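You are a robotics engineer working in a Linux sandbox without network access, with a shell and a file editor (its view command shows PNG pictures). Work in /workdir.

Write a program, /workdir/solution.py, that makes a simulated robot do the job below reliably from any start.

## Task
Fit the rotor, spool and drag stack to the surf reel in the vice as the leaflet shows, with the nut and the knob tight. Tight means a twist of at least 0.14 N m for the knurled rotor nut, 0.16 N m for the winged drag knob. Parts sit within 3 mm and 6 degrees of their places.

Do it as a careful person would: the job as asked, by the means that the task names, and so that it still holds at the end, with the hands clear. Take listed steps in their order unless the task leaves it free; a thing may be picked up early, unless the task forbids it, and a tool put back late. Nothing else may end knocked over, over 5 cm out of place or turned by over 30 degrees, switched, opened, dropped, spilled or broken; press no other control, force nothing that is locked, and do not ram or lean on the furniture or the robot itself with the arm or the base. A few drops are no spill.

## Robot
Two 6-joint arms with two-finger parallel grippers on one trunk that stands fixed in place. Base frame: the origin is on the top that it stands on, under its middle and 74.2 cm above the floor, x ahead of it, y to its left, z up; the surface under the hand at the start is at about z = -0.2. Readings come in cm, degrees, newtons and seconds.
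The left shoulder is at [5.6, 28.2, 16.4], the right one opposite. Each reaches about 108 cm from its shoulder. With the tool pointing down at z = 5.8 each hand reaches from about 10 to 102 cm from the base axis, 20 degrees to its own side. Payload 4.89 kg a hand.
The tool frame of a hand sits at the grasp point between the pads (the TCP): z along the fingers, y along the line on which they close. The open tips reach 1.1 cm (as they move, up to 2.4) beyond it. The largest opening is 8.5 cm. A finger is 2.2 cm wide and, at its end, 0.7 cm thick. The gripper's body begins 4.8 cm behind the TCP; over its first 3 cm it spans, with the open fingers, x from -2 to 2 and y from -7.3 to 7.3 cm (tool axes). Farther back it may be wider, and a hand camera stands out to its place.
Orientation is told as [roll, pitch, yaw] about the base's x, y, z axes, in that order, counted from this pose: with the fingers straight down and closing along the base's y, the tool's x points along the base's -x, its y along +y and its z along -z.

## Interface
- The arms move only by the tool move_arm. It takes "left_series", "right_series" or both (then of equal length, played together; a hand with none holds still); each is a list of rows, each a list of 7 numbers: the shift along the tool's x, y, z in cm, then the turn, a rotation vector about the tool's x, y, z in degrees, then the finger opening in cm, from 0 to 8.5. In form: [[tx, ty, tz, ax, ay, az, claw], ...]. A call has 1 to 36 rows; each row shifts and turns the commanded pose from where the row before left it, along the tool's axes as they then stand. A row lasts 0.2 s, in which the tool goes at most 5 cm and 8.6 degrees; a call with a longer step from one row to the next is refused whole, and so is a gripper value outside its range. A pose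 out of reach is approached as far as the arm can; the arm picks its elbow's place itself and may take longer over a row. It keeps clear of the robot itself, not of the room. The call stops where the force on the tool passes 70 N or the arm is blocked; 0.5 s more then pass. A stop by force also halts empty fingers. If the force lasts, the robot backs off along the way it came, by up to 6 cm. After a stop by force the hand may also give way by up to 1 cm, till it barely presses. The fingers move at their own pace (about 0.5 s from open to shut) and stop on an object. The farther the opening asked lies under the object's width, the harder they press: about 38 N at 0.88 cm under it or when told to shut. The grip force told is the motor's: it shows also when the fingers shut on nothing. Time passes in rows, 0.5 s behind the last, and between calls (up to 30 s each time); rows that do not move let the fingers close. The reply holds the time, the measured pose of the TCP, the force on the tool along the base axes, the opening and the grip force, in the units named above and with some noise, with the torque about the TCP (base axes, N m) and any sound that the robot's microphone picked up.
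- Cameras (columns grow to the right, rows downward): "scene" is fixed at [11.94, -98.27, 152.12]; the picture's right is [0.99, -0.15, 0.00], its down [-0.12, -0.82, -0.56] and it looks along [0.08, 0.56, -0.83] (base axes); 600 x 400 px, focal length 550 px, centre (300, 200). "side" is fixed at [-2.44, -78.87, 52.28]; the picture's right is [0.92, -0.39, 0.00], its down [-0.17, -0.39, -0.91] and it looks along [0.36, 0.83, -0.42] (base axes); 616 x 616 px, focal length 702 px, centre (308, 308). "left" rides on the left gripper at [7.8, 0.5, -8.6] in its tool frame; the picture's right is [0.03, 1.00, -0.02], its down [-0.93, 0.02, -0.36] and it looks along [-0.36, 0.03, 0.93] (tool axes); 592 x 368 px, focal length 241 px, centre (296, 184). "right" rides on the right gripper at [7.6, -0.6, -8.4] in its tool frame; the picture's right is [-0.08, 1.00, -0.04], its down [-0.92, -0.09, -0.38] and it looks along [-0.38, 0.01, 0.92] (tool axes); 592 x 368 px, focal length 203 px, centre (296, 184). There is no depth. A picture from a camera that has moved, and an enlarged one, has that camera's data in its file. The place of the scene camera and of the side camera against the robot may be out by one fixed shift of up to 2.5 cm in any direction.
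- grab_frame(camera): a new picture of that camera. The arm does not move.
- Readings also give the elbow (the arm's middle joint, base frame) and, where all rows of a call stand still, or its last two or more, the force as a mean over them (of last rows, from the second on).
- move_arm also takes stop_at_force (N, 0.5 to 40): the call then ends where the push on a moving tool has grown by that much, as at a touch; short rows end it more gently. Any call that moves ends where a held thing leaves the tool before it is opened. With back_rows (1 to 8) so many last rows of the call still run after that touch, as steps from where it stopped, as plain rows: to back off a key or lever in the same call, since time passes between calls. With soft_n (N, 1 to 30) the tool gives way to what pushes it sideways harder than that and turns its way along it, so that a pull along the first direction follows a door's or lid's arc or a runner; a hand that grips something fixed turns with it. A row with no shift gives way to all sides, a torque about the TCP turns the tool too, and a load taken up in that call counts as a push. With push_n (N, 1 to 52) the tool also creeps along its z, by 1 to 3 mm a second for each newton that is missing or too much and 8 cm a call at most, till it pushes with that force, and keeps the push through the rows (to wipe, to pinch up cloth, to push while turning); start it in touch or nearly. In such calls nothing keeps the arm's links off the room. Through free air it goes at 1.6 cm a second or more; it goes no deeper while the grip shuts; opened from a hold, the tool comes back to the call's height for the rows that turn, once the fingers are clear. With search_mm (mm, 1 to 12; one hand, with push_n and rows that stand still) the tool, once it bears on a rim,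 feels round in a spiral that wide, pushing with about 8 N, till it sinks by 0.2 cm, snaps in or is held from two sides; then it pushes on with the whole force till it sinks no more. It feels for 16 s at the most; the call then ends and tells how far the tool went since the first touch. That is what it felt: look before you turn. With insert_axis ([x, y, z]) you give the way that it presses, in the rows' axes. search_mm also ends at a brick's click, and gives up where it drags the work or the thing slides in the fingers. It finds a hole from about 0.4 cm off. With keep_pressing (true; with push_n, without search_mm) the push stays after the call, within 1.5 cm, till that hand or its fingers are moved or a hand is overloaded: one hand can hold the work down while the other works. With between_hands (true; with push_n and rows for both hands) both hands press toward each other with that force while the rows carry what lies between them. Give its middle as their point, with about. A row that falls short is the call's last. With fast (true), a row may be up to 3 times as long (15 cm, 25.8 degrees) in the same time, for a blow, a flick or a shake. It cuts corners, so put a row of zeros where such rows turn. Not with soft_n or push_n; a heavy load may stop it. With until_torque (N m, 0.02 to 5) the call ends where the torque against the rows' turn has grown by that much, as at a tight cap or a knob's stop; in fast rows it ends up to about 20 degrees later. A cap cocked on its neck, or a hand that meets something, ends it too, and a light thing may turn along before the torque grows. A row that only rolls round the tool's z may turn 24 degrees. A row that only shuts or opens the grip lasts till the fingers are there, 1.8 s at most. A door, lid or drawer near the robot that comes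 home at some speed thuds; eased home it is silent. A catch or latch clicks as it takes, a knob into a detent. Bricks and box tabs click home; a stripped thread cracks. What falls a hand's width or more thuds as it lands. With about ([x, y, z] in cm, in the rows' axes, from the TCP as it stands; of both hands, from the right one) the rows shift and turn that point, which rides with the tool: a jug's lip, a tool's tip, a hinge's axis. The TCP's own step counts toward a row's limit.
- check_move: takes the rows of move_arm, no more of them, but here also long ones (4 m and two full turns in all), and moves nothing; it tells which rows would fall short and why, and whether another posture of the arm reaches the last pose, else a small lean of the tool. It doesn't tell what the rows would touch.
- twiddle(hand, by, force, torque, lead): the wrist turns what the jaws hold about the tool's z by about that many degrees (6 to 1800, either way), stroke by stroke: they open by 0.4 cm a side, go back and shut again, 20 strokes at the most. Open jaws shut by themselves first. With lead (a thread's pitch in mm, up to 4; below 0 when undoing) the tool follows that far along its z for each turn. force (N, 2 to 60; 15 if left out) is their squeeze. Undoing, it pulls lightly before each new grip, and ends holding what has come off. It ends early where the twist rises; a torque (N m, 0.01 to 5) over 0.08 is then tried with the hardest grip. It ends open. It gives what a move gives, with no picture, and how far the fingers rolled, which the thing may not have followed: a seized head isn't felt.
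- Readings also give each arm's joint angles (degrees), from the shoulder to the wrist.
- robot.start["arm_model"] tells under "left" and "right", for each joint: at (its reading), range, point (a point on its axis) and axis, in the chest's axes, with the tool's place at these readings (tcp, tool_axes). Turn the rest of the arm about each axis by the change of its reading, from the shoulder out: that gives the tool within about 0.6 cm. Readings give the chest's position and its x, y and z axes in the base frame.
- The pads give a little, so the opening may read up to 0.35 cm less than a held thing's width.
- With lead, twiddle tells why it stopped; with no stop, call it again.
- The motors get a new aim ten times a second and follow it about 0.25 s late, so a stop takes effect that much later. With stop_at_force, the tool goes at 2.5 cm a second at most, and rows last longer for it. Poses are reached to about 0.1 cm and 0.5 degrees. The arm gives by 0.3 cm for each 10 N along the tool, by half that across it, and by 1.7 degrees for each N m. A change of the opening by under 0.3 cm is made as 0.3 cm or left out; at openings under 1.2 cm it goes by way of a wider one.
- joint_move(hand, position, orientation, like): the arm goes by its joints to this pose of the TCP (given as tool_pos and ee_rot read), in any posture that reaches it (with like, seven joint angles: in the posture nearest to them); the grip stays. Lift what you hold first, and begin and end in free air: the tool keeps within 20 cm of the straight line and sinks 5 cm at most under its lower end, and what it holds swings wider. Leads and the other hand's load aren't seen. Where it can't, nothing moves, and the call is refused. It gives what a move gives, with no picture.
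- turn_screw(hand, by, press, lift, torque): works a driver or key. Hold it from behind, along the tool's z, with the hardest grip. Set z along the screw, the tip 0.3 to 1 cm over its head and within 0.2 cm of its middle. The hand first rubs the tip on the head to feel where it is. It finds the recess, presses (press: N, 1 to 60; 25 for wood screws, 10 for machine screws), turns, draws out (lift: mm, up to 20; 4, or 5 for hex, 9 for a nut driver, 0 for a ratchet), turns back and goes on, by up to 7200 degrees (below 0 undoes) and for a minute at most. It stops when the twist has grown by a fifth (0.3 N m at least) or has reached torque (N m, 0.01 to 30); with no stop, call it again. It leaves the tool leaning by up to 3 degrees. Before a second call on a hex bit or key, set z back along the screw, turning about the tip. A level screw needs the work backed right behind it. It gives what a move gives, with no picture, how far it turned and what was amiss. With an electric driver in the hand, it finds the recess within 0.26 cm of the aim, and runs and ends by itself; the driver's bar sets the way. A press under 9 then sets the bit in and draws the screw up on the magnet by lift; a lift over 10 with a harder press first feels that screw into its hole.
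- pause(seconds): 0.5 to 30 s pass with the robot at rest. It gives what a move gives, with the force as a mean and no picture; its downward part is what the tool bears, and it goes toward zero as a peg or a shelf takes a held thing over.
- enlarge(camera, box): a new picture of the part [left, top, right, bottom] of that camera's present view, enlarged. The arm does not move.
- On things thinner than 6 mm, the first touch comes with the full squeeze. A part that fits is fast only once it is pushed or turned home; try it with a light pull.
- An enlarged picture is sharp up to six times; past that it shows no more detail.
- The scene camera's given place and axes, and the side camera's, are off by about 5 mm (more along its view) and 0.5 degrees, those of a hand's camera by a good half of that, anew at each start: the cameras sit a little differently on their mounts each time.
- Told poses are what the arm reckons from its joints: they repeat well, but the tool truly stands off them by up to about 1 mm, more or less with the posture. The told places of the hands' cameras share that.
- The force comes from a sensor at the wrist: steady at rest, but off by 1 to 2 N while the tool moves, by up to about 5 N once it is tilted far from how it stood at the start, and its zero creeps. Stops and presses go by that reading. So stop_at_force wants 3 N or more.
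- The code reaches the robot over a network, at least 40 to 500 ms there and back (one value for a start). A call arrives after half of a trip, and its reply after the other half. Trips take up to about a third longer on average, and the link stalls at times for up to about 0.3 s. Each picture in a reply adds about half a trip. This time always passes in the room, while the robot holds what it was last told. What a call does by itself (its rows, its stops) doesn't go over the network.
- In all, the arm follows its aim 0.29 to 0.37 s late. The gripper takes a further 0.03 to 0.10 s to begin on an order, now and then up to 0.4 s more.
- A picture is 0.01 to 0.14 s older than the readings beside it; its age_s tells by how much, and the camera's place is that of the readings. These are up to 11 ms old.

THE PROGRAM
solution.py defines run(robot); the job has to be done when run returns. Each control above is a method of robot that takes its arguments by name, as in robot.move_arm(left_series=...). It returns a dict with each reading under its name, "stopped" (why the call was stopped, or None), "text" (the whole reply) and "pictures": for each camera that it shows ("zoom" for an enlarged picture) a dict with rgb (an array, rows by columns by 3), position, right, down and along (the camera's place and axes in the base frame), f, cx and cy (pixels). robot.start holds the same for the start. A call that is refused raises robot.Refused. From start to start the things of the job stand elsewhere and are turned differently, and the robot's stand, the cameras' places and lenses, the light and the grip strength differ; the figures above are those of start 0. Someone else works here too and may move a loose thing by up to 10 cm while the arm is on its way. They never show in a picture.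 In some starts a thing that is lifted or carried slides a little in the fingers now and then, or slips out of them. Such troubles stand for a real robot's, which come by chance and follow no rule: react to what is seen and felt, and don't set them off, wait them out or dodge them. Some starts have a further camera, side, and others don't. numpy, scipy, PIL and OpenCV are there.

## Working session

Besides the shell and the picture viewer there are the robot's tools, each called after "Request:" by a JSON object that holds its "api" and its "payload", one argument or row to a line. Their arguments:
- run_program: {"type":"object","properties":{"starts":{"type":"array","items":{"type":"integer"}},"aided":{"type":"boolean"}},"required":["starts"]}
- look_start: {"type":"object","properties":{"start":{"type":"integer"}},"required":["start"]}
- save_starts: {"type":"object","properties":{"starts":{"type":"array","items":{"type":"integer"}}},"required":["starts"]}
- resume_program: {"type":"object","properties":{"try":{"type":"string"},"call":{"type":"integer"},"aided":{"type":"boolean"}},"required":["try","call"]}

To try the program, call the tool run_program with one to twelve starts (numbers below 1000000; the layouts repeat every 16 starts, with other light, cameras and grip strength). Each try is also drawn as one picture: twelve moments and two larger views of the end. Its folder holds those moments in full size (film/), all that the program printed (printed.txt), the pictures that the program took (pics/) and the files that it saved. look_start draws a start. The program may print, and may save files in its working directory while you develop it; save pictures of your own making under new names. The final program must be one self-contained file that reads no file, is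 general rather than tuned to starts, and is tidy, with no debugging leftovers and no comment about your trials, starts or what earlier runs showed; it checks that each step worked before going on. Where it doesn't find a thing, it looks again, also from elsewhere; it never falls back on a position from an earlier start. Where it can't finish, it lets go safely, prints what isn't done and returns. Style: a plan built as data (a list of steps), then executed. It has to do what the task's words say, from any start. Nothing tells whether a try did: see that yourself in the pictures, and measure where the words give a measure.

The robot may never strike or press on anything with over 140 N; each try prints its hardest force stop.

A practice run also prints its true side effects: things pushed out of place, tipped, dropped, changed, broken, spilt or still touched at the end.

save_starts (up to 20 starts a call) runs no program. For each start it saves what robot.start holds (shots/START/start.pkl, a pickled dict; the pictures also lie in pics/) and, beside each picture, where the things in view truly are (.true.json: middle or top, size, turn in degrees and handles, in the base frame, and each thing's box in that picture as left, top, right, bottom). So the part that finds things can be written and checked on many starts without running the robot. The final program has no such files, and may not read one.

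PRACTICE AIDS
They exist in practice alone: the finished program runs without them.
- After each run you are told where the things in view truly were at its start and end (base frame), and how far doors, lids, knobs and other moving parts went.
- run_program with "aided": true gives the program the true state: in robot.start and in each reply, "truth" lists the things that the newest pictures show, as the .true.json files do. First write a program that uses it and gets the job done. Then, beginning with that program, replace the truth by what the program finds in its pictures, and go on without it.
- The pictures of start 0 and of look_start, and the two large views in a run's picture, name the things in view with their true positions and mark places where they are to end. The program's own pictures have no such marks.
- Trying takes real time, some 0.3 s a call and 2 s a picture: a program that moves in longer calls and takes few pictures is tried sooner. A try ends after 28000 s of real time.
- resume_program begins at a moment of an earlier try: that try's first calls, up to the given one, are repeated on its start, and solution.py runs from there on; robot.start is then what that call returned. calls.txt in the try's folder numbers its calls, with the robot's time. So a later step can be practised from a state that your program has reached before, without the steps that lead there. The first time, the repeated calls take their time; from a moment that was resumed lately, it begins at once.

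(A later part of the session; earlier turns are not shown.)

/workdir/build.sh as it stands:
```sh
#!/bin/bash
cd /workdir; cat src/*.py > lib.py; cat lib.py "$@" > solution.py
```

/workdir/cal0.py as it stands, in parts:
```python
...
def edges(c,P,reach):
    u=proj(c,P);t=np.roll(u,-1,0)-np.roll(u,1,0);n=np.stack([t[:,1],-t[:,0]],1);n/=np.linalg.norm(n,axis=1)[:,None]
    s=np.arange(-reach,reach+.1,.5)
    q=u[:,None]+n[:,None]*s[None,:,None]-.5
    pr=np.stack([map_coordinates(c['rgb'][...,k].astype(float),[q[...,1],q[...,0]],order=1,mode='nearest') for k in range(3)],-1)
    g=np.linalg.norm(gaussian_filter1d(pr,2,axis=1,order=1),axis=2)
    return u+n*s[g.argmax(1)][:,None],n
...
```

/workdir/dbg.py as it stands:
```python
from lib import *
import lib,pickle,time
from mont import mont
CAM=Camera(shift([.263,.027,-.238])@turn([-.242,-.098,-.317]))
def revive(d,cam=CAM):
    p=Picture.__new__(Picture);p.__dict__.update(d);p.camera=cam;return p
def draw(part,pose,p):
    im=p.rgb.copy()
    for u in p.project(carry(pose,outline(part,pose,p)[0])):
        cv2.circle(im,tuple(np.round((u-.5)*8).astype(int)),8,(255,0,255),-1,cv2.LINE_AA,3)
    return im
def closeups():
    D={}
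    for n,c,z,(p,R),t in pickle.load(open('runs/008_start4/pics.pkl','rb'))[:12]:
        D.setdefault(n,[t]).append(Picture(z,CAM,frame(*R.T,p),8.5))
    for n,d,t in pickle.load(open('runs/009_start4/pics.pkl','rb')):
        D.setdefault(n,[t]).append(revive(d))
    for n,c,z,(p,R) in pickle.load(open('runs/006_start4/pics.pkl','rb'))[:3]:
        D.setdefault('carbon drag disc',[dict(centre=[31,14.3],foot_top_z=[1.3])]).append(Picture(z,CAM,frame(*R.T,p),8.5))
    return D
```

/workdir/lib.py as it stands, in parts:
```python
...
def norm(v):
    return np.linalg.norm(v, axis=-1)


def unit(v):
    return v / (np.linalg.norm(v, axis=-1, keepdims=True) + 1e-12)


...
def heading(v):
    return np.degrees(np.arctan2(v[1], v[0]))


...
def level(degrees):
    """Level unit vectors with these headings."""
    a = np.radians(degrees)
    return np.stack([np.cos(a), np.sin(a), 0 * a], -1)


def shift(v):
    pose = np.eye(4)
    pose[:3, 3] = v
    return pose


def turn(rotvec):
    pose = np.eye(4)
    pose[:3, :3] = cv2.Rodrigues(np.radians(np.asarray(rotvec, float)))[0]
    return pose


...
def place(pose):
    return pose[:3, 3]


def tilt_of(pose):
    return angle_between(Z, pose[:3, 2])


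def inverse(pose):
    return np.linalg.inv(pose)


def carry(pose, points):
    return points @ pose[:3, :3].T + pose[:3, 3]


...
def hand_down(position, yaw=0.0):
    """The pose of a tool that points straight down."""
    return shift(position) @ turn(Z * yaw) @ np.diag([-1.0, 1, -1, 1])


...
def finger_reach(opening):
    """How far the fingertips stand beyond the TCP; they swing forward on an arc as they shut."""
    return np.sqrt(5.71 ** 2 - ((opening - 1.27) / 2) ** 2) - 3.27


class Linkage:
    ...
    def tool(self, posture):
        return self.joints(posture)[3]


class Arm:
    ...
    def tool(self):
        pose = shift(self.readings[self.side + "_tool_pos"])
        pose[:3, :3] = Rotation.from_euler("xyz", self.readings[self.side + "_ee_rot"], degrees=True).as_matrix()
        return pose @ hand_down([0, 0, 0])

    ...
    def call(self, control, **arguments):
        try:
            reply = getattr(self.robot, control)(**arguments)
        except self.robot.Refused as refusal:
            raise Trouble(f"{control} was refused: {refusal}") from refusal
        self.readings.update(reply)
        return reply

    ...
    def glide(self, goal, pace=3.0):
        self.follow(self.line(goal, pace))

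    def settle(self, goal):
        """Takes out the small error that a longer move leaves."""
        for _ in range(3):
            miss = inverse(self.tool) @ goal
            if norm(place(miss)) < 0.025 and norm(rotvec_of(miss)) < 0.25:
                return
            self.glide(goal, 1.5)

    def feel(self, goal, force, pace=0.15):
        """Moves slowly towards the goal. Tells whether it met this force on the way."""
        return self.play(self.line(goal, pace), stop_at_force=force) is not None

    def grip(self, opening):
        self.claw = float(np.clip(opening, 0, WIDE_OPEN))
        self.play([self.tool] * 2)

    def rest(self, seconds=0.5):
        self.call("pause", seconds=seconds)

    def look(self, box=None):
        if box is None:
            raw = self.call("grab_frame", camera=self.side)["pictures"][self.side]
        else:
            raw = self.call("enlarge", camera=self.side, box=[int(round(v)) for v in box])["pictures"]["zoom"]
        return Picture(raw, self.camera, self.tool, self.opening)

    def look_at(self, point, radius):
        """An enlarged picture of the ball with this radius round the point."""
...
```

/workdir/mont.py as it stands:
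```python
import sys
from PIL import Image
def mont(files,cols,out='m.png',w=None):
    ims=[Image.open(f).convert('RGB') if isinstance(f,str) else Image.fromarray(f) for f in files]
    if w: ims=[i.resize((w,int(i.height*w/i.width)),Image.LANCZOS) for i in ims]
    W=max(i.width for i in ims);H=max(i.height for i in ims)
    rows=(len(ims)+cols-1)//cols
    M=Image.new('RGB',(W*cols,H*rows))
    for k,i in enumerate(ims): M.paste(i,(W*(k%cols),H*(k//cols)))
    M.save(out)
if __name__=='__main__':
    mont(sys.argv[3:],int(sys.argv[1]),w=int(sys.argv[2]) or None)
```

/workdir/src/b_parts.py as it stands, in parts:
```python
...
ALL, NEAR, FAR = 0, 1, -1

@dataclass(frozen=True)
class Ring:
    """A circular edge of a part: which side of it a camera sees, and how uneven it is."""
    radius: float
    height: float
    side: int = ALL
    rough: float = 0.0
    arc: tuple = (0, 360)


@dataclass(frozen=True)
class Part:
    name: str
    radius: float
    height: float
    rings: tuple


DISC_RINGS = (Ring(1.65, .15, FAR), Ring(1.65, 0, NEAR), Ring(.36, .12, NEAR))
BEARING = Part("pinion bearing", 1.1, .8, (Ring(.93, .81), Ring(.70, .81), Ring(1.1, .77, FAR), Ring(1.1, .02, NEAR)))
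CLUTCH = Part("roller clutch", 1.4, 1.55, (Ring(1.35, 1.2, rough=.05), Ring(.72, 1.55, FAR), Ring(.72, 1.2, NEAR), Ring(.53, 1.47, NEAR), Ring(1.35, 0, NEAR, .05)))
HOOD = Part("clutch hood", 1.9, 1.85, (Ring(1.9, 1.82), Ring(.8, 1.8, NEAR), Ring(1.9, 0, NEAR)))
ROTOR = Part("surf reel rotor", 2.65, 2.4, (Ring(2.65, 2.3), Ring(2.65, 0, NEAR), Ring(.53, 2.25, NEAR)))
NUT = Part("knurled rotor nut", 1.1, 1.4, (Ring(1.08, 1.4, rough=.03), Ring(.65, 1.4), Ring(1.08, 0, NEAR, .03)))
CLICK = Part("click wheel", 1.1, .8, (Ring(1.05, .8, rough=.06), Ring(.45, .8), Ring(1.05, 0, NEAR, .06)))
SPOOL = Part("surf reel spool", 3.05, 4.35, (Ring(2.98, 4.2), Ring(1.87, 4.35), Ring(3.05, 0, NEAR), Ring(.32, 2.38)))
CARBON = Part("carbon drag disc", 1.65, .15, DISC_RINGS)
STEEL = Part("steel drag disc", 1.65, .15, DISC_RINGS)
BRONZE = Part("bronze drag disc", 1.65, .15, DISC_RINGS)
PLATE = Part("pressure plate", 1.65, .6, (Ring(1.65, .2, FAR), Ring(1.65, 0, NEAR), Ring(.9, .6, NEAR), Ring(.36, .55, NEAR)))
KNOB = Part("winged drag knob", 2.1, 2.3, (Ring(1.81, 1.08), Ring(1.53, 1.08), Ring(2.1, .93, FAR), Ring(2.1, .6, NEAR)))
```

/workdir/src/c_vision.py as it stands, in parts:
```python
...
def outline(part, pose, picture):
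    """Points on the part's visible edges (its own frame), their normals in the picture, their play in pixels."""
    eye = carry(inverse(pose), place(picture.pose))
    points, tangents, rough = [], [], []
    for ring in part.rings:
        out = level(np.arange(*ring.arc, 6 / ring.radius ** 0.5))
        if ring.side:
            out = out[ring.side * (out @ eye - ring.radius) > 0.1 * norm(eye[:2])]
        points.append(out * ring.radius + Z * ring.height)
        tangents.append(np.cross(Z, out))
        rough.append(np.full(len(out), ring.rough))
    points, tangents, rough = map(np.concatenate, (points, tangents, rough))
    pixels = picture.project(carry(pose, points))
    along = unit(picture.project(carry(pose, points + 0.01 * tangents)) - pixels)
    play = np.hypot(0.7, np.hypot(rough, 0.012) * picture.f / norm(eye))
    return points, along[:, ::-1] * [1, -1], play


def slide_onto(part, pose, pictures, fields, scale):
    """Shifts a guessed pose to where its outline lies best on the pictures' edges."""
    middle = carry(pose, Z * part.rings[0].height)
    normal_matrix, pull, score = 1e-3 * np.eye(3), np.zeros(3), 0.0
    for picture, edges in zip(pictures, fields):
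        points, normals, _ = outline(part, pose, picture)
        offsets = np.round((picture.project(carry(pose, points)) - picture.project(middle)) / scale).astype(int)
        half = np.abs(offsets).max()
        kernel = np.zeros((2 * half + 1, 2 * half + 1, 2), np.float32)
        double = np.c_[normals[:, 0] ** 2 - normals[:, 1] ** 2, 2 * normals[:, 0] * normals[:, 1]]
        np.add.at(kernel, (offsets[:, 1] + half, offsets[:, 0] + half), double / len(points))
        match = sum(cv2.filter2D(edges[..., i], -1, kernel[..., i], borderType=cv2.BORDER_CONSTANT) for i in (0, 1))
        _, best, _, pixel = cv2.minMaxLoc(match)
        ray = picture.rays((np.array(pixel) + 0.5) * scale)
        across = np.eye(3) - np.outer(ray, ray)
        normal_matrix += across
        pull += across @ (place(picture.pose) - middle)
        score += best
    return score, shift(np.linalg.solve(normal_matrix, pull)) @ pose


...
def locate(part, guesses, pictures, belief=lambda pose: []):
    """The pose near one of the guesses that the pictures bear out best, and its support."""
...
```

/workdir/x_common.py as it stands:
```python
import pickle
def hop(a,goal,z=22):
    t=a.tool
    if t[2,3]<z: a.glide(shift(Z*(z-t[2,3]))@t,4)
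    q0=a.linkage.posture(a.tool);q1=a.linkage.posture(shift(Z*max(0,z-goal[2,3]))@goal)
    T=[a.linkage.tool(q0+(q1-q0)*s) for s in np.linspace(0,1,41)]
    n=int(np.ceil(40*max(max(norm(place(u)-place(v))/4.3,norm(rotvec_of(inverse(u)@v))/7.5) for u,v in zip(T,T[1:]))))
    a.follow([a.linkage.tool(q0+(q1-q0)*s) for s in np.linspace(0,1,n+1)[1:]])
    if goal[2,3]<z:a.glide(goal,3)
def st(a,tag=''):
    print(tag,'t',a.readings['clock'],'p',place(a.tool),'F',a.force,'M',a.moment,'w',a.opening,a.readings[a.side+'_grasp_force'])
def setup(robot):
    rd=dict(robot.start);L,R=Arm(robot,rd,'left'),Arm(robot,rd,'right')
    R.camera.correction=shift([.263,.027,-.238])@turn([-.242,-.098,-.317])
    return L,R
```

View /workdir/m.png

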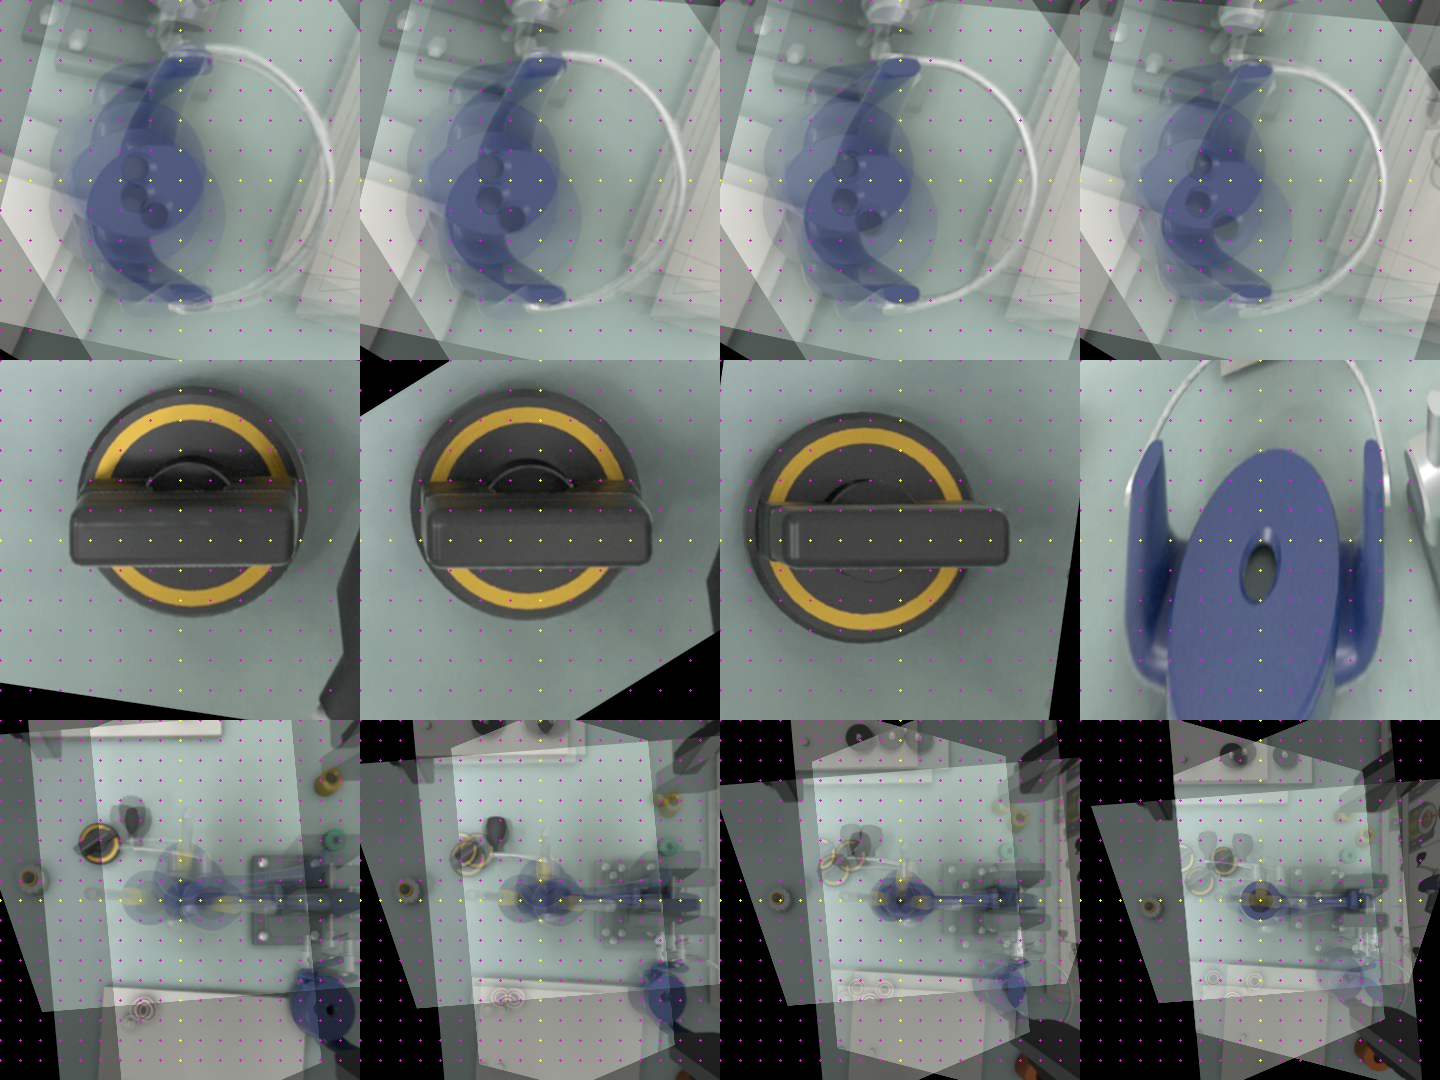

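```bash
cd /workdir
python3 - <<'E'
import re
s=open('/workdir/src/b_parts.py').read()
i=s.index('@dataclass(frozen=True)\nclass Ring')
s=s[:i]+'''@dataclass(frozen=True)
class Edge:
    """An edge of a part: points on it, their tangents, the side on which a camera sees it, its unevenness."""
    points: np.ndarray
    tangents: np.ndarray
    side: int = ALL
    rough: float = 0.0


def ring(radius, height, side=ALL, rough=0.0):
    out = level(np.arange(0, 360, 6 / radius ** 0.5))
    return Edge(out * radius + Z * height, np.cross(Z, out), side, rough)


def curve(points, side=ALL, rough=0.0):
    return Edge(points, unit(np.gradient(points, axis=0)), side, rough)


def bail(radius):
    out = level(np.arange(-75, 76, 3))
    return curve(out * radius + np.outer(4.9 + 0.8 * out[:, 0], Z), rough=.04)


def wing_edges():
    corners = np.array([[1.85, -.47, 2.22], [1.85, .47, 2.22], [-1.85, .47, 2.22], [-1.85, -.47, 2.22]])
    return [curve(np.linspace(a, b, int(8 * norm(b - a)))[1:-1], FAR) for a, b in zip(corners, np.roll(corners, -1, 0))]


@dataclass(frozen=True, eq=False)
class Part:
    name: str
    radius: float
    height: float
    edges: tuple


DISC_EDGES = (ring(1.65, .14, FAR), ring(1.65, .01, NEAR), ring(.35, .12, NEAR))
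BEARING = Part("pinion bearing", 1.1, .8, (ring(.93, .81), ring(.70, .81), ring(1.08, .8, FAR), ring(1.1, .02, NEAR)))
CLUTCH = Part("roller clutch", 1.4, 1.55, (ring(1.34, 1.2, FAR, .05), ring(1.23, 1.2, rough=.02), ring(.75, 1.54, FAR), ring(.75, 1.2, NEAR), ring(.54, 1.49, NEAR), ring(1.34, 0, NEAR, .05)))
HOOD = Part("clutch hood", 1.9, 1.85, (ring(1.9, 1.81), ring(.8, 1.8, NEAR), ring(1.9, .03, NEAR)))
ROTOR = Part("surf reel rotor", 2.7, 2.2, (ring(2.7, 2.12, FAR), ring(2.7, 0, NEAR), ring(.53, 2.05, NEAR), ring(.68, 2.2), bail(4.08), bail(4.28)))
NUT = Part("knurled rotor nut", 1.1, 1.4, (ring(1.08, 1.4, rough=.03), ring(.65, 1.4), ring(1.08, 0, NEAR, .03)))
CLICK = Part("click wheel", 1.1, .8, (ring(1.05, .8, rough=.06), ring(.455, .8), ring(1.07, 0, NEAR, .06)))
SPOOL = Part("surf reel spool", 3.05, 4.35, (ring(2.98, 4.22), ring(1.86, 4.35), ring(3.05, 0, NEAR), ring(.31, 2.34)))
CARBON = Part("carbon drag disc", 1.65, .15, DISC_EDGES)
STEEL = Part("steel drag disc", 1.65, .15, DISC_EDGES)
BRONZE = Part("bronze drag disc", 1.65, .15, DISC_EDGES)
PLATE = Part("pressure plate", 1.65, .6, (ring(1.65, .2, FAR), ring(1.63, .02, NEAR), ring(.9, .6, NEAR), ring(.34, .54, NEAR)))
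KNOB = Part("winged drag knob", 2.1, 2.3, (ring(1.81, .95), ring(1.54, .95), ring(2.1, .79, FAR), ring(2.09, .62, NEAR), *wing_edges()))


'''
open('/workdir/src/b_parts.py','w').write(s)
s=open('/workdir/src/c_vision.py').read()
a=s.index('    for ring in part.rings:');b=s.index('    points, tangents, rough = map')
s=s[:a]+'''    for edge in part.edges:
        facing = (np.cross(edge.tangents, Z) * unit(eye - edge.points)).sum(1)
        seen = (edge.side == ALL) | (edge.side * facing > 0.05)
        points.append(edge.points[seen])
        tangents.append(edge.tangents[seen])
        rough.append(np.full(seen.sum(), edge.rough))
'''+s[b:]
s=s.replace("Z * part.rings[0].height","part.edges[0].points.mean(0)")
open('/workdir/src/c_vision.py','w').write(s)
E
cat > x6.py <<'E'
TIP=np.array([29.69,-5.23,16.28]);LOG=[]
def grasp_pose(width,tipz,yaw,tilt=0,at=(0,0)):
    return shift([*at,tipz+1.1*abs(np.sin(np.radians(tilt)))])@hand_down([0,0,0],yaw)@turn(Y*tilt)@shift(-Z*finger_reach(width))
def fetch(a,part,C,yaws,width,tipz,yaw,tilt=0,pyaw=0,at=(0,0),h=8):
    V=[]
    for i,y in enumerate(yaws):
        g=hand_down(C+Z*(h+part.height),y)
        hop(a,g) if i==0 else a.glide(g)
        V.append(a.look_at(C+Z*part.height/2,part.radius*1.3+.5+(2.3 if part is ROTOR else 0)))
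    G=[shift(C)@turn(level(b)*k)@turn(Z*pyaw) for k,b in [(0,0)]+[(12,b) for b in range(0,360,60)]]
    pose,sup=locate(part,G,V);print('==',part.name,(place(pose)-C).round(2),tilt_of(pose).round(1),heading(pose[:3,0]).round(1),sup.round(2))
    if tilt_of(pose)<3:pose=shift(place(pose))@turn(Z*heading(pose[:3,0]))
    g=grasp_pose(width,tipz,yaw,tilt,at);T=pose@g
    a.claw=width+1.0
    a.glide(T@shift(-Z*7));a.glide(T@shift(-Z*1.5));a.settle(T@shift(-Z*1.5));print('feel',a.feel(T,5,.3));a.grip(0);a.rest();st(a,'gripped')
    held=inverse(a.tool)@pose
    a.glide(pose@shift(Z*1.5)@g,.5);a.glide(a.tool@shift(-Z*6))
    return held
def inhand(a,part,held):
    e=a.tool@held;v=a.look_at(carry(e,Z*part.height/2),part.radius*1.3+.5+(2.3 if part is ROTOR else 0));LOG.append((part.name,vars(v)|{'camera':None},e))
    pose,sup=locate(part,[e],[v]);h=inverse(a.tool)@pose
    print('inhand d',(place(h)-place(held)).round(3),'axis',np.degrees(h[:2,2]-held[:2,2]).round(1),sup.round(2))
    return h
def put(a,part,held,yaw,depth,force=5,release=True,up=5):
    top=shift(TIP+Z*.6)@turn(Z*yaw)@inverse(held)
    hop(a,top,max(22,top[2,3]+1));a.settle(top);inhand(a,part,held);st(a,'above')
    hit=a.feel(shift(-Z*(depth+.6))@top,force,.25);a.rest();st(a,f'hit {hit} foot {(place(a.tool@held)-TIP).round(2)}')
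    if release:
        a.grip(a.opening+.8);print(a.readings['text'].split('chest axes')[-1][55:]);a.glide(shift(Z*(TIP[2]+up-a.tool[2,3]))@a.tool)
        v=a.look_at(TIP-Z*min(depth,6),max(2.5,part.radius*1.6));LOG.append((part.name,vars(v)|{'camera':None},None))
        print([(t['centre'],t['foot_top_z'],t['tilt'],t['yaw']) for t in a.readings['truth'] if t['name']==part.name])
def run(robot):
    T={t['name']:np.r_[t['centre'][:2],t['foot_top_z'][0]] for t in robot.start['truth']}
    L,a=setup(robot)
    L.glide(hand_down([50,27,45]))
    try:
        h=fetch(a,BEARING,T[BEARING.name],(-20,37),2.2,.3,37);put(a,BEARING,h,0,8.3)
        h=fetch(a,CLUTCH,T[CLUTCH.name],(140,90),2.75,.4,90);put(a,CLUTCH,h,-60,8)
        h=fetch(a,HOOD,T[HOOD.name],(50,0),3.8,.7,0);put(a,HOOD,h,0,8)
        h=fetch(a,ROTOR,np.array([42.5,-16.1,.1]),(70,16),.8,4.0,0,pyaw=16,at=(0,-3.9),h=10);put(a,ROTOR,h,-2,8)
        h=fetch(a,NUT,T[NUT.name],(-10,-60),2.2,.4,-60);put(a,NUT,h,60,5,release=False)
    finally: pickle.dump(LOG,open('log.pkl','wb'))
E
./build.sh x_common.py x6.py
```

```text
(no output)
```

Request:
{"api": "run_program", "payload": {
  "starts": [4],
  "aided": true
}}

```text
start 4: the program ran to its end; ended at 208 s after 137 calls; force stops 0; side effects: dg nut is still touched; picture: runs/010_start4/film.png
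truly, at the start (base frame, cm): pinion bearing middle [25.7, -15.7, 0.9], turned 153.0 degrees; roller clutch middle [15.1, -2.7, 0.5], turned -168.0 degrees; clutch hood middle [47.2, -26.9, 0.6], turned 70.0 degrees; surf reel rotor middle [43.7, -15.7, 2.9], turned -74.0 degrees; click wheel middle [45.3, 0.2, 0.1], turned 178.0 degrees; surf reel spool middle [30.3, -33.8, 2.7], turned 97.0 degrees; carbon drag disc middle [24.0, 14.6, 1.4], turned 74.0 degrees; steel drag disc middle [24.4, 27.9, 1.4], turned 81.0 degrees; carbon drag disc middle [31.2, 21.1, 1.4], turned -91.0 degrees; bronze drag disc middle [24.2, 21.3, 1.4], turned -93.0 degrees; carbon drag disc middle [31.0, 14.3, 1.4], turned 85.0 degrees; pressure plate middle [31.4, 27.9, 1.6], turned -82.0 degrees; knurled rotor nut middle [44.8, 5.8, 0.4], turned -128.0 degrees; winged drag knob middle [21.9, 0.7, 0.9], turned 31.0 degrees; leaflet middle [59.6, 2.8, 13.0], turned -92.0 degrees; white parts board middle [24.5, 21.3, 0.7], turned -92.0 degrees
truly, at the end (base frame, cm): pinion bearing middle [29.7, -5.3, 8.8], turned 137.0 degrees; roller clutch middle [14.0, 4.6, 0.5], turned -166.0 degrees; clutch hood middle [29.7, -5.2, 9.6], turned 77.0 degrees; surf reel rotor middle [30.4, -5.3, 11.8], turned -94.0 degrees; click wheel middle [45.3, 0.2, 0.1], turned 178.0 degrees; surf reel spool middle [30.3, -33.8, 2.7], turned 97.0 degrees; carbon drag disc middle [24.0, 14.6, 1.4], turned 74.0 degrees; steel drag disc middle [24.4, 27.9, 1.4], turned 81.0 degrees; carbon drag disc middle [31.2, 21.1, 1.4], turned -91.0 degrees; bronze drag disc middle [24.2, 21.3, 1.4], turned -93.0 degrees; carbon drag disc middle [31.0, 14.3, 1.4], turned 85.0 degrees; pressure plate middle [31.4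, 27.9, 1.6], turned -82.0 degrees; knurled rotor nut middle [29.7, -5.2, 12.4], turned -64.0 degrees; winged drag knob middle [21.9, 0.7, 0.9], turned 31.0 degrees; white parts board middle [30.7, -25.5, 0.5], turned -96.0 degrees; white parts board middle [24.5, 21.3, 0.7], turned -92.0 degrees
== pinion bearing [0.01 0.01 0.02] 0.1 15.7 0.99
feel False
gripped t 20.9 p [ 25.72 -15.71   3.22] F [-0.1 -0.4 -0.2] M [ 0.05 -0.03  0.01] w 2.15 30.8
inhand d [ 0.402  0.026 -0.55 ] axis [ 0.3 -0.1] 0.82
above t 32.2 p [29.63 -5.26 19.57] F [0.1 0.1 0.5] M [-0.02  0.01  0.01] w 2.15 30.3
hit True foot [-0.01  0.   -7.45] t 41.0 p [29.69 -5.24 11.53] F [-0.1 -0.4  0.5] M [0.03 0.02 0.01] w 2.15 31.4

[([29.7, -5.3, 8.8], [8.4, 9.2], 0, 137.0)]
== roller clutch [ 0.02 -0.01  0.1 ] 1.9 -2.4 0.87
feel False
gripped t 64.8 p [15.03 -2.74  2.56] F [-0.1 -0.3  0.2] M [ 0.04 -0.02  0.02] w 0.0 25.2
inhand d [ 0.884 -1.958 -2.47 ] axis [ 4.3 -2.1] 0.36
above t 76.9 p [29.54 -5.13 19.65] F [-0.2 -0.2  0.3] M [ 0.03 -0.03  0.02] w 0.0 25.1
hit True foot [-0.06  0.04 -0.31] t 80.0 p [29.54 -5.13 18.73] F [-0.2 -0.5  0.6] M [ 0.08 -0.06  0.02] w 0.0 24.8

[([14.0, 4.6, 0.5], [-0.3, 1.3], 0, -166.0)]
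== clutch hood [ 0.05 -0.03 -0.01] 0.4 -6.7 0.99
feel False
gripped t 102.7 p [ 47.27 -26.92   2.64] F [ 0.  -0.1  0. ] M [0.   0.01 0.02] w 3.8 30.0
inhand d [ 0.059  0.056 -0.011] axis [-0. -0.] 0.92
above t 114.8 p [29.78 -5.19 19.89] F [-0.3 -0.7  0.5] M [ 0.09 -0.04  0.03] w 3.8 30.6
hit True foot [ 0.07  0.02 -7.61] t 123.8 p [29.77 -5.19 11.62] F [-0.9 -0.7  0.4] M [ 0.09 -0.13  0.03] w 3.8 30.6

[([29.7, -5.2, 9.6], [8.7, 10.6], 0, 77.0)]
== surf reel rotor [-0.05  0.    0.  ] 11.6 16.8 0.71
feel False
gripped t 146.7 p [ 44.92 -19.29   6.54] F [-0.1  0.8  1.3] M [ 0.23  0.08 -0.06] w 0.89 29.9
inhand d [-0.013 -0.35   0.156] axis [1.  4.5] 0.73
above t 158.0 p [29.63 -9.1  23.39] F [-0.4  0.1 -0.3] M [-0.03 -0.06  0.01] w 0.89 31.2
hit True foot [ 0.01  0.14 -7.43] t 166.9 p [29.67 -9.03 15.35] F [ 1.4  3.9 -0.5] M [ 0.21 -0.04 -0.04] w 0.89 31.2

[([30.4, -5.3, 11.8], [8.9, 14.7], 0, -94.0)]
== knurled rotor nut [0.   0.02 0.09] 0.5 -3.4 1.0
feel False
gripped t 189.2 p [44.75  5.85  2.63] F [-0.1 -0.4  0.2] M [ 0.05 -0.03  0.01] w 2.21 30.6
inhand d [ 0.049  0.001 -0.054] axis [0.2 0. ] 0.92
above t 201.5 p [29.61 -5.26 19.77] F [-0.5 -0.7 -0.4] M [ 0.08 -0.07  0.02] w 2.21 30.3
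hit True foot [ 0.01  0.01 -4.53] t 207.8 p [29.64 -5.26 14.59] F [ 0.5 -0.3  0.5] M [0.05 0.04 0.02] w 2.21 30.9
```

```bash
cd /workdir
cat > v1.py <<'E'
from dbg import *
import sys
PARTS={p.name:p for p in vars(lib).values() if isinstance(p,Part)}
ims=[]
for n,d,e in pickle.load(open(sys.argv[1]+'/log.pkl','rb')):
    v=revive(d)
    if e is None: ims.append(v.rgb);continue
    pose,s=locate(PARTS[n],[e],[v]);ims.append(draw(PARTS[n],pose,v))
mont([ims[int(i)] for i in sys.argv[2:]] or ims,3,w=480)
E
python3 v1.py runs/010_start4 0 1 4 6 7 8
```

```text
(no output)
```

View /workdir/m.png

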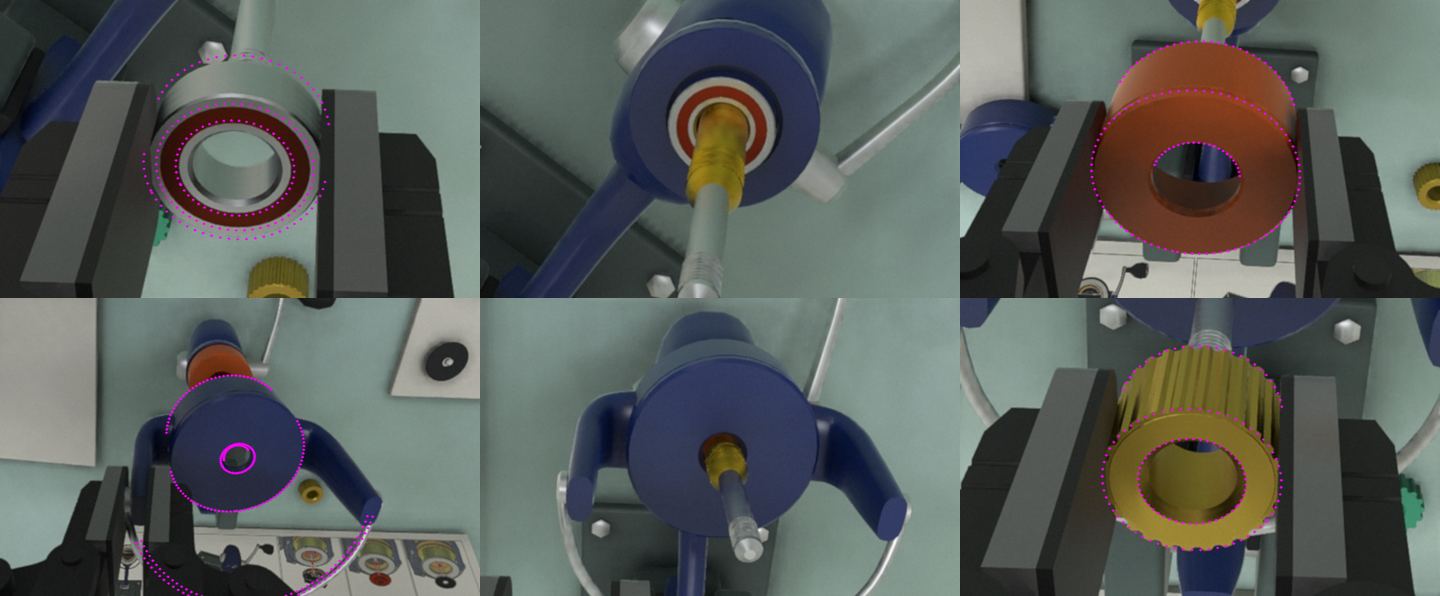

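```bash
cd /workdir && python3 - <<'E'
s=open('x6.py').read()
s=s[:s.index('def run')]
s=s.replace("    held=inverse(a.tool)@pose\n","""    if a.opening<.3:
        a.grip(6);a.glide(a.tool@shift(-Z*15));a.look()
        t=[t for t in a.readings['truth'] if t['name']==part.name][0]
        return fetch(a,part,np.r_[t['centre'][:2],t['foot_top_z'][0]],yaws,width,tipz,yaw,tilt,pyaw,at,h)
    held=inverse(a.tool)@pose
""").replace("if tilt_of(pose)<3:pose=shift(place(pose))@turn(Z*heading(pose[:3,0]))","if tilt_of(pose)<3:pose=shift(place(pose))@turn(Z*heading(pose[:3,0])*(part in (ROTOR,KNOB)))").replace("    V=[]\n","    V=[];a.claw=8.5\n").replace("print('feel',a.feel(T,5,.3))","a.feel(T,5,.3) and print('TOUCH')").replace(";st(a,'above')","").replace("print(a.readings['text'].split('chest axes')[-1][55:]);","")
s+='''
def extra(r): print('   >>',r['stopped'],[l for l in r['text'].split('\\n') if not l.startswith(('left','right_','chest','clock'))])
'''
open('x6.py','w').write(s)
E
cat > x7.py <<'E'
def run(robot):
    T={t['name']:np.r_[t['centre'][:2],t['foot_top_z'][0]] for t in robot.start['truth']}
    L,a=setup(robot)
    L.glide(hand_down([50,27,45]))
    try:
        h=fetch(a,BEARING,T[BEARING.name],(-20,37),2.2,.3,37);put(a,BEARING,h,0,7.3)
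        h=fetch(a,CLUTCH,T[CLUTCH.name],(140,90),2.75,.5,140);put(a,CLUTCH,h,-60,8)
        h=fetch(a,HOOD,T[HOOD.name],(50,0),3.8,.8,0);put(a,HOOD,h,0,8)
        h=fetch(a,ROTOR,np.array([42.5,-16.1,.1]),(70,16),.8,4.0,0,pyaw=16,at=(0,-3.9),h=10);h=inhand(a,ROTOR,h);put(a,ROTOR,h,-2,8)
        h=fetch(a,NUT,T[NUT.name],(-10,-60),2.2,.4,-60);put(a,NUT,h,60,5,release=False)
        for i in range(3):
            r=a.call('twiddle',hand='right',by=1080,force=15,torque=0.25,lead=1);extra(r);st(a,'tw');a.look()
            print([(t['centre'],t['foot_top_z'],t['tilt'],t['yaw']) for t in a.readings['truth'] if t['name'] in(NUT.name,ROTOR.name)])
    finally: pickle.dump(LOG,open('log.pkl','wb'))
E
./build.sh x_common.py x6.py x7.py
```

```text
(no output)
```

Request:
{"api": "run_program", "payload": {
  "starts": [4],
  "aided": true
}}

```text
start 4: the program ran to its end; ended at 370 s after 141 calls; force stops 0; side effects: none; picture: runs/011_start4/film.png
truly, at the start (base frame, cm): pinion bearing middle [25.7, -15.7, 0.9], turned 153.0 degrees; roller clutch middle [15.1, -2.7, 0.5], turned -168.0 degrees; clutch hood middle [47.2, -26.9, 0.6], turned 70.0 degrees; surf reel rotor middle [43.7, -15.7, 2.9], turned -74.0 degrees; click wheel middle [45.3, 0.2, 0.1], turned 178.0 degrees; surf reel spool middle [30.3, -33.8, 2.7], turned 97.0 degrees; carbon drag disc middle [24.0, 14.6, 1.4], turned 74.0 degrees; steel drag disc middle [24.4, 27.9, 1.4], turned 81.0 degrees; carbon drag disc middle [31.2, 21.1, 1.4], turned -91.0 degrees; bronze drag disc middle [24.2, 21.3, 1.4], turned -93.0 degrees; carbon drag disc middle [31.0, 14.3, 1.4], turned 85.0 degrees; pressure plate middle [31.4, 27.9, 1.6], turned -82.0 degrees; knurled rotor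 nut middle [44.8, 5.8, 0.4], turned -128.0 degrees; winged drag knob middle [21.9, 0.7, 0.9], turned 31.0 degrees; leaflet middle [59.6, 2.8, 13.0], turned -92.0 degrees; white parts board middle [24.5, 21.3, 0.7], turned -92.0 degrees
truly, at the end (base frame, cm): pinion bearing middle [29.7, -5.2, 8.7], turned 153.0 degrees; roller clutch middle [29.7, -5.2, 9.9], turned 134.0 degrees; clutch hood middle [29.7, -5.2, 9.6], turned 70.0 degrees; surf reel rotor middle [30.4, -5.5, 11.9], turned -106.0 degrees; click wheel middle [45.3, 0.2, 0.1], turned 178.0 degrees; surf reel spool middle [30.3, -33.8, 2.7], turned 97.0 degrees; carbon drag disc middle [24.0, 14.6, 1.4], turned 74.0 degrees; steel drag disc middle [24.4, 27.9, 1.4], turned 81.0 degrees; carbon drag disc middle [31.2, 21.1, 1.4], turned -91.0 degrees; bronze drag disc middle [24.2, 21.3, 1.4], turned -93.0 degrees; carbon drag disc middle [31.0, 14.3, 1.4], turned 85.0 degrees; pressure plate middle [31.4, 27.9, 1.6], turned -82.0 degrees; knurled rotor nut middle [29.7, -5.2, 11.8], turned -68.0 degrees; winged drag knob middle [21.9, 0.7, 0.9], turned 31.0 degrees; white parts board middle [30.7, -25.5, 0.5], turned -96.0 degrees; white parts board middle [24.5, 21.3, 0.7], turned -92.0 degrees
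 3.28] F [ 0.2 -0.6  0.3] M [0.08 0.   0.03] w 2.21 30.8
inhand d [ 0.228  0.019 -0.271] axis [ 0.4 -0.3] 0.95
hit False foot [-0.01 -0.01 -7.41] t 40.2 p [29.72 -5.25 11.62] F [-0.1 -0.3  0.1] M [ 0.05 -0.04  0.  ] w 2.21 30.7
[([29.7, -5.2, 8.8], [8.3, 9.3], 4, 152.0)]
== roller clutch [-0.04 -0.03  0.04] 1.2 1.2 0.97
gripped t 66.1 p [14.99 -2.71  2.59] F [-0.1 -0.2  1.1] M [0.02 0.02 0.03] w 2.77 30.8
inhand d [0.008 0.071 0.008] axis [-0.2 -1. ] 0.98
hit True foot [ 0.04  0.02 -7.05] t 87.2 p [29.7  -5.16 12.09] F [-0.5 -0.8 -0.1] M [ 0.06 -0.08  0.  ] w 2.77 30.9
[([29.7, -5.2, 9.9], [9.1, 10.7], 0, 134.0)]
== clutch hood [ 0.05 -0.02 -0.02] 0.5 1.5 0.99
gripped t 110.4 p [ 47.28 -26.88   2.78] F [-0.4 -0.1  0.4] M [ 0.01 -0.05  0.02] w 3.76 30.5
inhand d [ 0.029  0.081 -0.016] axis [ 1.2 -0.3] 0.83
hit True foot [ 0.01  0.04 -7.59] t 130.9 p [29.73 -5.15 11.79] F [-0.2 -0.4  0.9] M [ 0.07 -0.02  0.02] w 3.76 31.0
[([29.7, -5.1, 9.6], [8.7, 10.6], 0, 70.0)]
== surf reel rotor [-0.07 -0.02  0.08] 11.6 14.1 0.71
gripped t 150.4 p [ 44.69 -19.31   6.65] F [-0.7  0.6  0.7] M [ 0.15  0.02 -0.03] w 0.89 31.1
inhand d [-0.175 -0.215  0.302] axis [0.4 3.2] 0.66
inhand d [ 0.008 -0.033  0.056] axis [0.4 0.4] 0.72
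hit True foot [ 0.01 -0.07 -6.02] t 169.8 p [28.47 -9.16 16.82] F [1.8 1.7 0.6] M [ 0.26 -0.01 -0.01] w 0.89 30.8
[([30.4, -5.5, 11.9], [9.0, 14.8], 0, -106.0)]
== knurled rotor nut [-0.01  0.01  0.06] 0.4 -0.0 1.0
gripped t 191.5 p [44.78  5.8   2.65] F [-0.7 -1.   0.2] M [ 0.12 -0.09  0.  ] w 2.21 30.8
inhand d [ 0.011 -0.014 -0.076] axis [0.3 0.3] 0.94
hit True foot [-0.03 -0.   -4.53] t 210.2 p [29.67 -5.25 14.64] F [ 0.9  3.4 -0.2] M [ 0.23 -0.06 -0.01] w 2.21 30.8
   >> None ['fingers rolled: 1010.0', 'strokes: 7']
tw t 272.9 p [29.74 -5.28 14.21] F [-0.1  0.   0.1] M [ 0.   -0.01 -0.01] w 3.23 0.0
[([30.4, -5.5, 11.9], [9.0, 14.8], 0, -106.0), ([29.7, -5.2, 12.1], [11.4, 12.8], 0, 3.0)]
   >> None ['fingers rolled: 900.0', 'strokes: 6']
tw t 334.6 p [29.74 -5.23 13.82] F [ 0.4 -0.1  0.3] M [-0.01  0.06  0.  ] w 3.23 0.0
[([30.4, -5.5, 11.9], [9.0, 14.8], 0, -106.0), ([29.7, -5.2, 11.9], [11.2, 12.6], 0, -178.0)]
   >> the twist at the wrist rose to the torque asked for ['fingers rolled: 254.0', 'strokes: 4', 'stopped: the twist at the wrist rose to the torque asked for']
tw t 369.4 p [29.72 -5.24 13.69] F [ 0.6 -0.1  0.2] M [0.01 0.09 0.  ] w 3.27 0.0
[([30.4, -5.5, 11.9], [9.0, 14.8], 0, -106.0), ([29.7, -5.2, 11.8], [11.1, 12.5], 0, -68.0)]
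```

```bash
cd /workdir
cat > x8.py <<'E'
def run(robot):
    T={'click wheel':[45.3,.2,-.3],'surf reel spool':[30.3,-33.8,.5]};T={k:np.array(v) for k,v in T.items()}
    import copy
    robot.start['arm_model']=pickle.loads(bytes.fromhex(AM))
    robot.start['pictures']={s:robot.grab_frame(camera=s)['pictures'][s] for s in('left','right')}
    if 'left_tool_pos' not in robot.start: robot.start.update({k:v for k,v in robot.pause(seconds=.5).items() if k!='pictures'})
    L,a=setup(robot)
    a.glide(a.tool@shift(-Z*8))
    try:
        h=fetch(a,CLICK,T[CLICK.name],(-30,-80),2.15,.2,-90,tilt=15,h=12);put(a,CLICK,h,90,5)
        h=fetch(a,SPOOL,T[SPOOL.name],(50,0),6,3.7,0);put(a,SPOOL,h,60,6)
        for part,C in ((CARBON,[24,14.6]),(STEEL,[24.4,27.9]),(CARBON,[31,14.3]),(BRONZE,[24.2,21.3]),(CARBON,[31.2,21.1]),(PLATE,[31.4,27.9])):
            h=fetch(a,part,np.r_[C,1.33],(-10,45),3.3,-.2,45,h=7);put(a,part,h,0,3)
        h=fetch(a,KNOB,np.array([21.9,.7,-.3]),(-20,31),.94,1.4,0,pyaw=31);put(a,KNOB,h,120,2,release=False)
    finally: pickle.dump(LOG,open('log.pkl','wb'))
E
python3 -c "
import pickle
print('AM=',repr(pickle.dumps(pickle.load(open('shots/4/start.pkl','rb'))['arm_model']).hex()))" > x_am4.py
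./build.sh x_common.py x6.py x_am4.py x8.py
```

```text
(no output)
```

Request:
{"api": "resume_program", "payload": {
  "try": "runs/011_start4",
  "call": 140,
  "aided": true
}}

```text
start 4: the program crashed; ended at 384 s after 11 calls; force stops 1, the hardest at 81 N; side effects: none; picture: runs/012_start4/film.png
truly, at the start (base frame, cm): pinion bearing middle [25.7, -15.7, 0.9], turned 153.0 degrees; roller clutch middle [15.1, -2.7, 0.5], turned -168.0 degrees; clutch hood middle [47.2, -26.9, 0.6], turned 70.0 degrees; surf reel rotor middle [43.7, -15.7, 2.9], turned -74.0 degrees; click wheel middle [45.3, 0.2, 0.1], turned 178.0 degrees; surf reel spool middle [30.3, -33.8, 2.7], turned 97.0 degrees; carbon drag disc middle [24.0, 14.6, 1.4], turned 74.0 degrees; steel drag disc middle [24.4, 27.9, 1.4], turned 81.0 degrees; carbon drag disc middle [31.2, 21.1, 1.4], turned -91.0 degrees; bronze drag disc middle [24.2, 21.3, 1.4], turned -93.0 degrees; carbon drag disc middle [31.0, 14.3, 1.4], turned 85.0 degrees; pressure plate middle [31.4, 27.9, 1.6], turned -82.0 degrees; knurled rotor nut middle [44.8, 5.8, 0.4], turned -128.0 degrees; winged drag knob middle [21.9, 0.7, 0.9], turned 31.0 degrees; leaflet middle [59.6, 2.8, 13.0], turned -92.0 degrees; white parts board middle [24.5, 21.3, 0.7], turned -92.0 degrees
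truly, at the end (base frame, cm): pinion bearing middle [29.7, -5.2, 8.7], turned 153.0 degrees; roller clutch middle [29.7, -5.2, 9.9], turned 134.0 degrees; clutch hood middle [29.7, -5.2, 9.6], turned 70.0 degrees; surf reel rotor middle [30.4, -5.5, 11.9], turned -106.0 degrees; click wheel middle [45.3, 0.2, 0.1], turned 178.0 degrees; surf reel spool middle [30.3, -33.8, 2.7], turned 97.0 degrees; carbon drag disc middle [24.0, 14.6, 1.4], turned 74.0 degrees; steel drag disc middle [24.4, 27.9, 1.4], turned 81.0 degrees; carbon drag disc middle [31.2, 21.1, 1.4], turned -91.0 degrees; bronze drag disc middle [24.2, 21.3, 1.4], turned -93.0 degrees; carbon drag disc middle [31.0, 14.3, 1.4], turned 85.0 degrees; pressure plate middle [31.4, 27.9, 1.6], turned -82.0 degrees; knurled rotor nut middle [29.7, -5.2, 11.8], turned -68.0 degrees; winged drag knob middle [21.9, 0.7, 0.9], turned 31.0 degrees; leaflet middle [59.6, 2.8, 13.0], turned -92.0 degrees; white parts board middle [30.7, -25.5, 0.5], turned -96.0 degrees
== click wheel [ 0.01 -0.03  0.09] 0.1 4.5 0.99
Traceback (most recent call last):
  File "solution.py", line 536, in run
    h=fetch(a,CLICK,T[CLICK.name],(-30,-80),2.15,.2,-90,tilt=15,h=12);put(a,CLICK,h,90,5)
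  File "solution.py", line 503, in fetch
    a.glide(T@shift(-Z*7));a.glide(T@shift(-Z*1.5));a.settle(T@shift(-Z*1.5));a.feel(T,5,.3) and print('TOUCH');a.grip(0);a.rest();st(a,'gripped')
                           ~~~~~~~^^^^^^^^^^^^^^^^^
  File "solution.py", line 436, in glide
    self.follow(self.line(goal, pace))
    ~~~~~~~~~~~^^^^^^^^^^^^^^^^^^^^^^^
  File "solution.py", line 433, in follow
    raise Trouble(f"the {self.side} hand did not get there: {stopped or 'it fell short'}")
<run_path>.Trouble: the right hand did not get there: stopped in row 3 (right hand): the force on the tool passed its limit at 81 N (the readings are from after the stop); the commanded pose is now the measured one
```

```bash
cd /workdir && sed -i 's/tilt=15/tilt=-15/' x8.py && ./build.sh x_common.py x6.py x_am4.py x8.py
```

```text
(no output)
```

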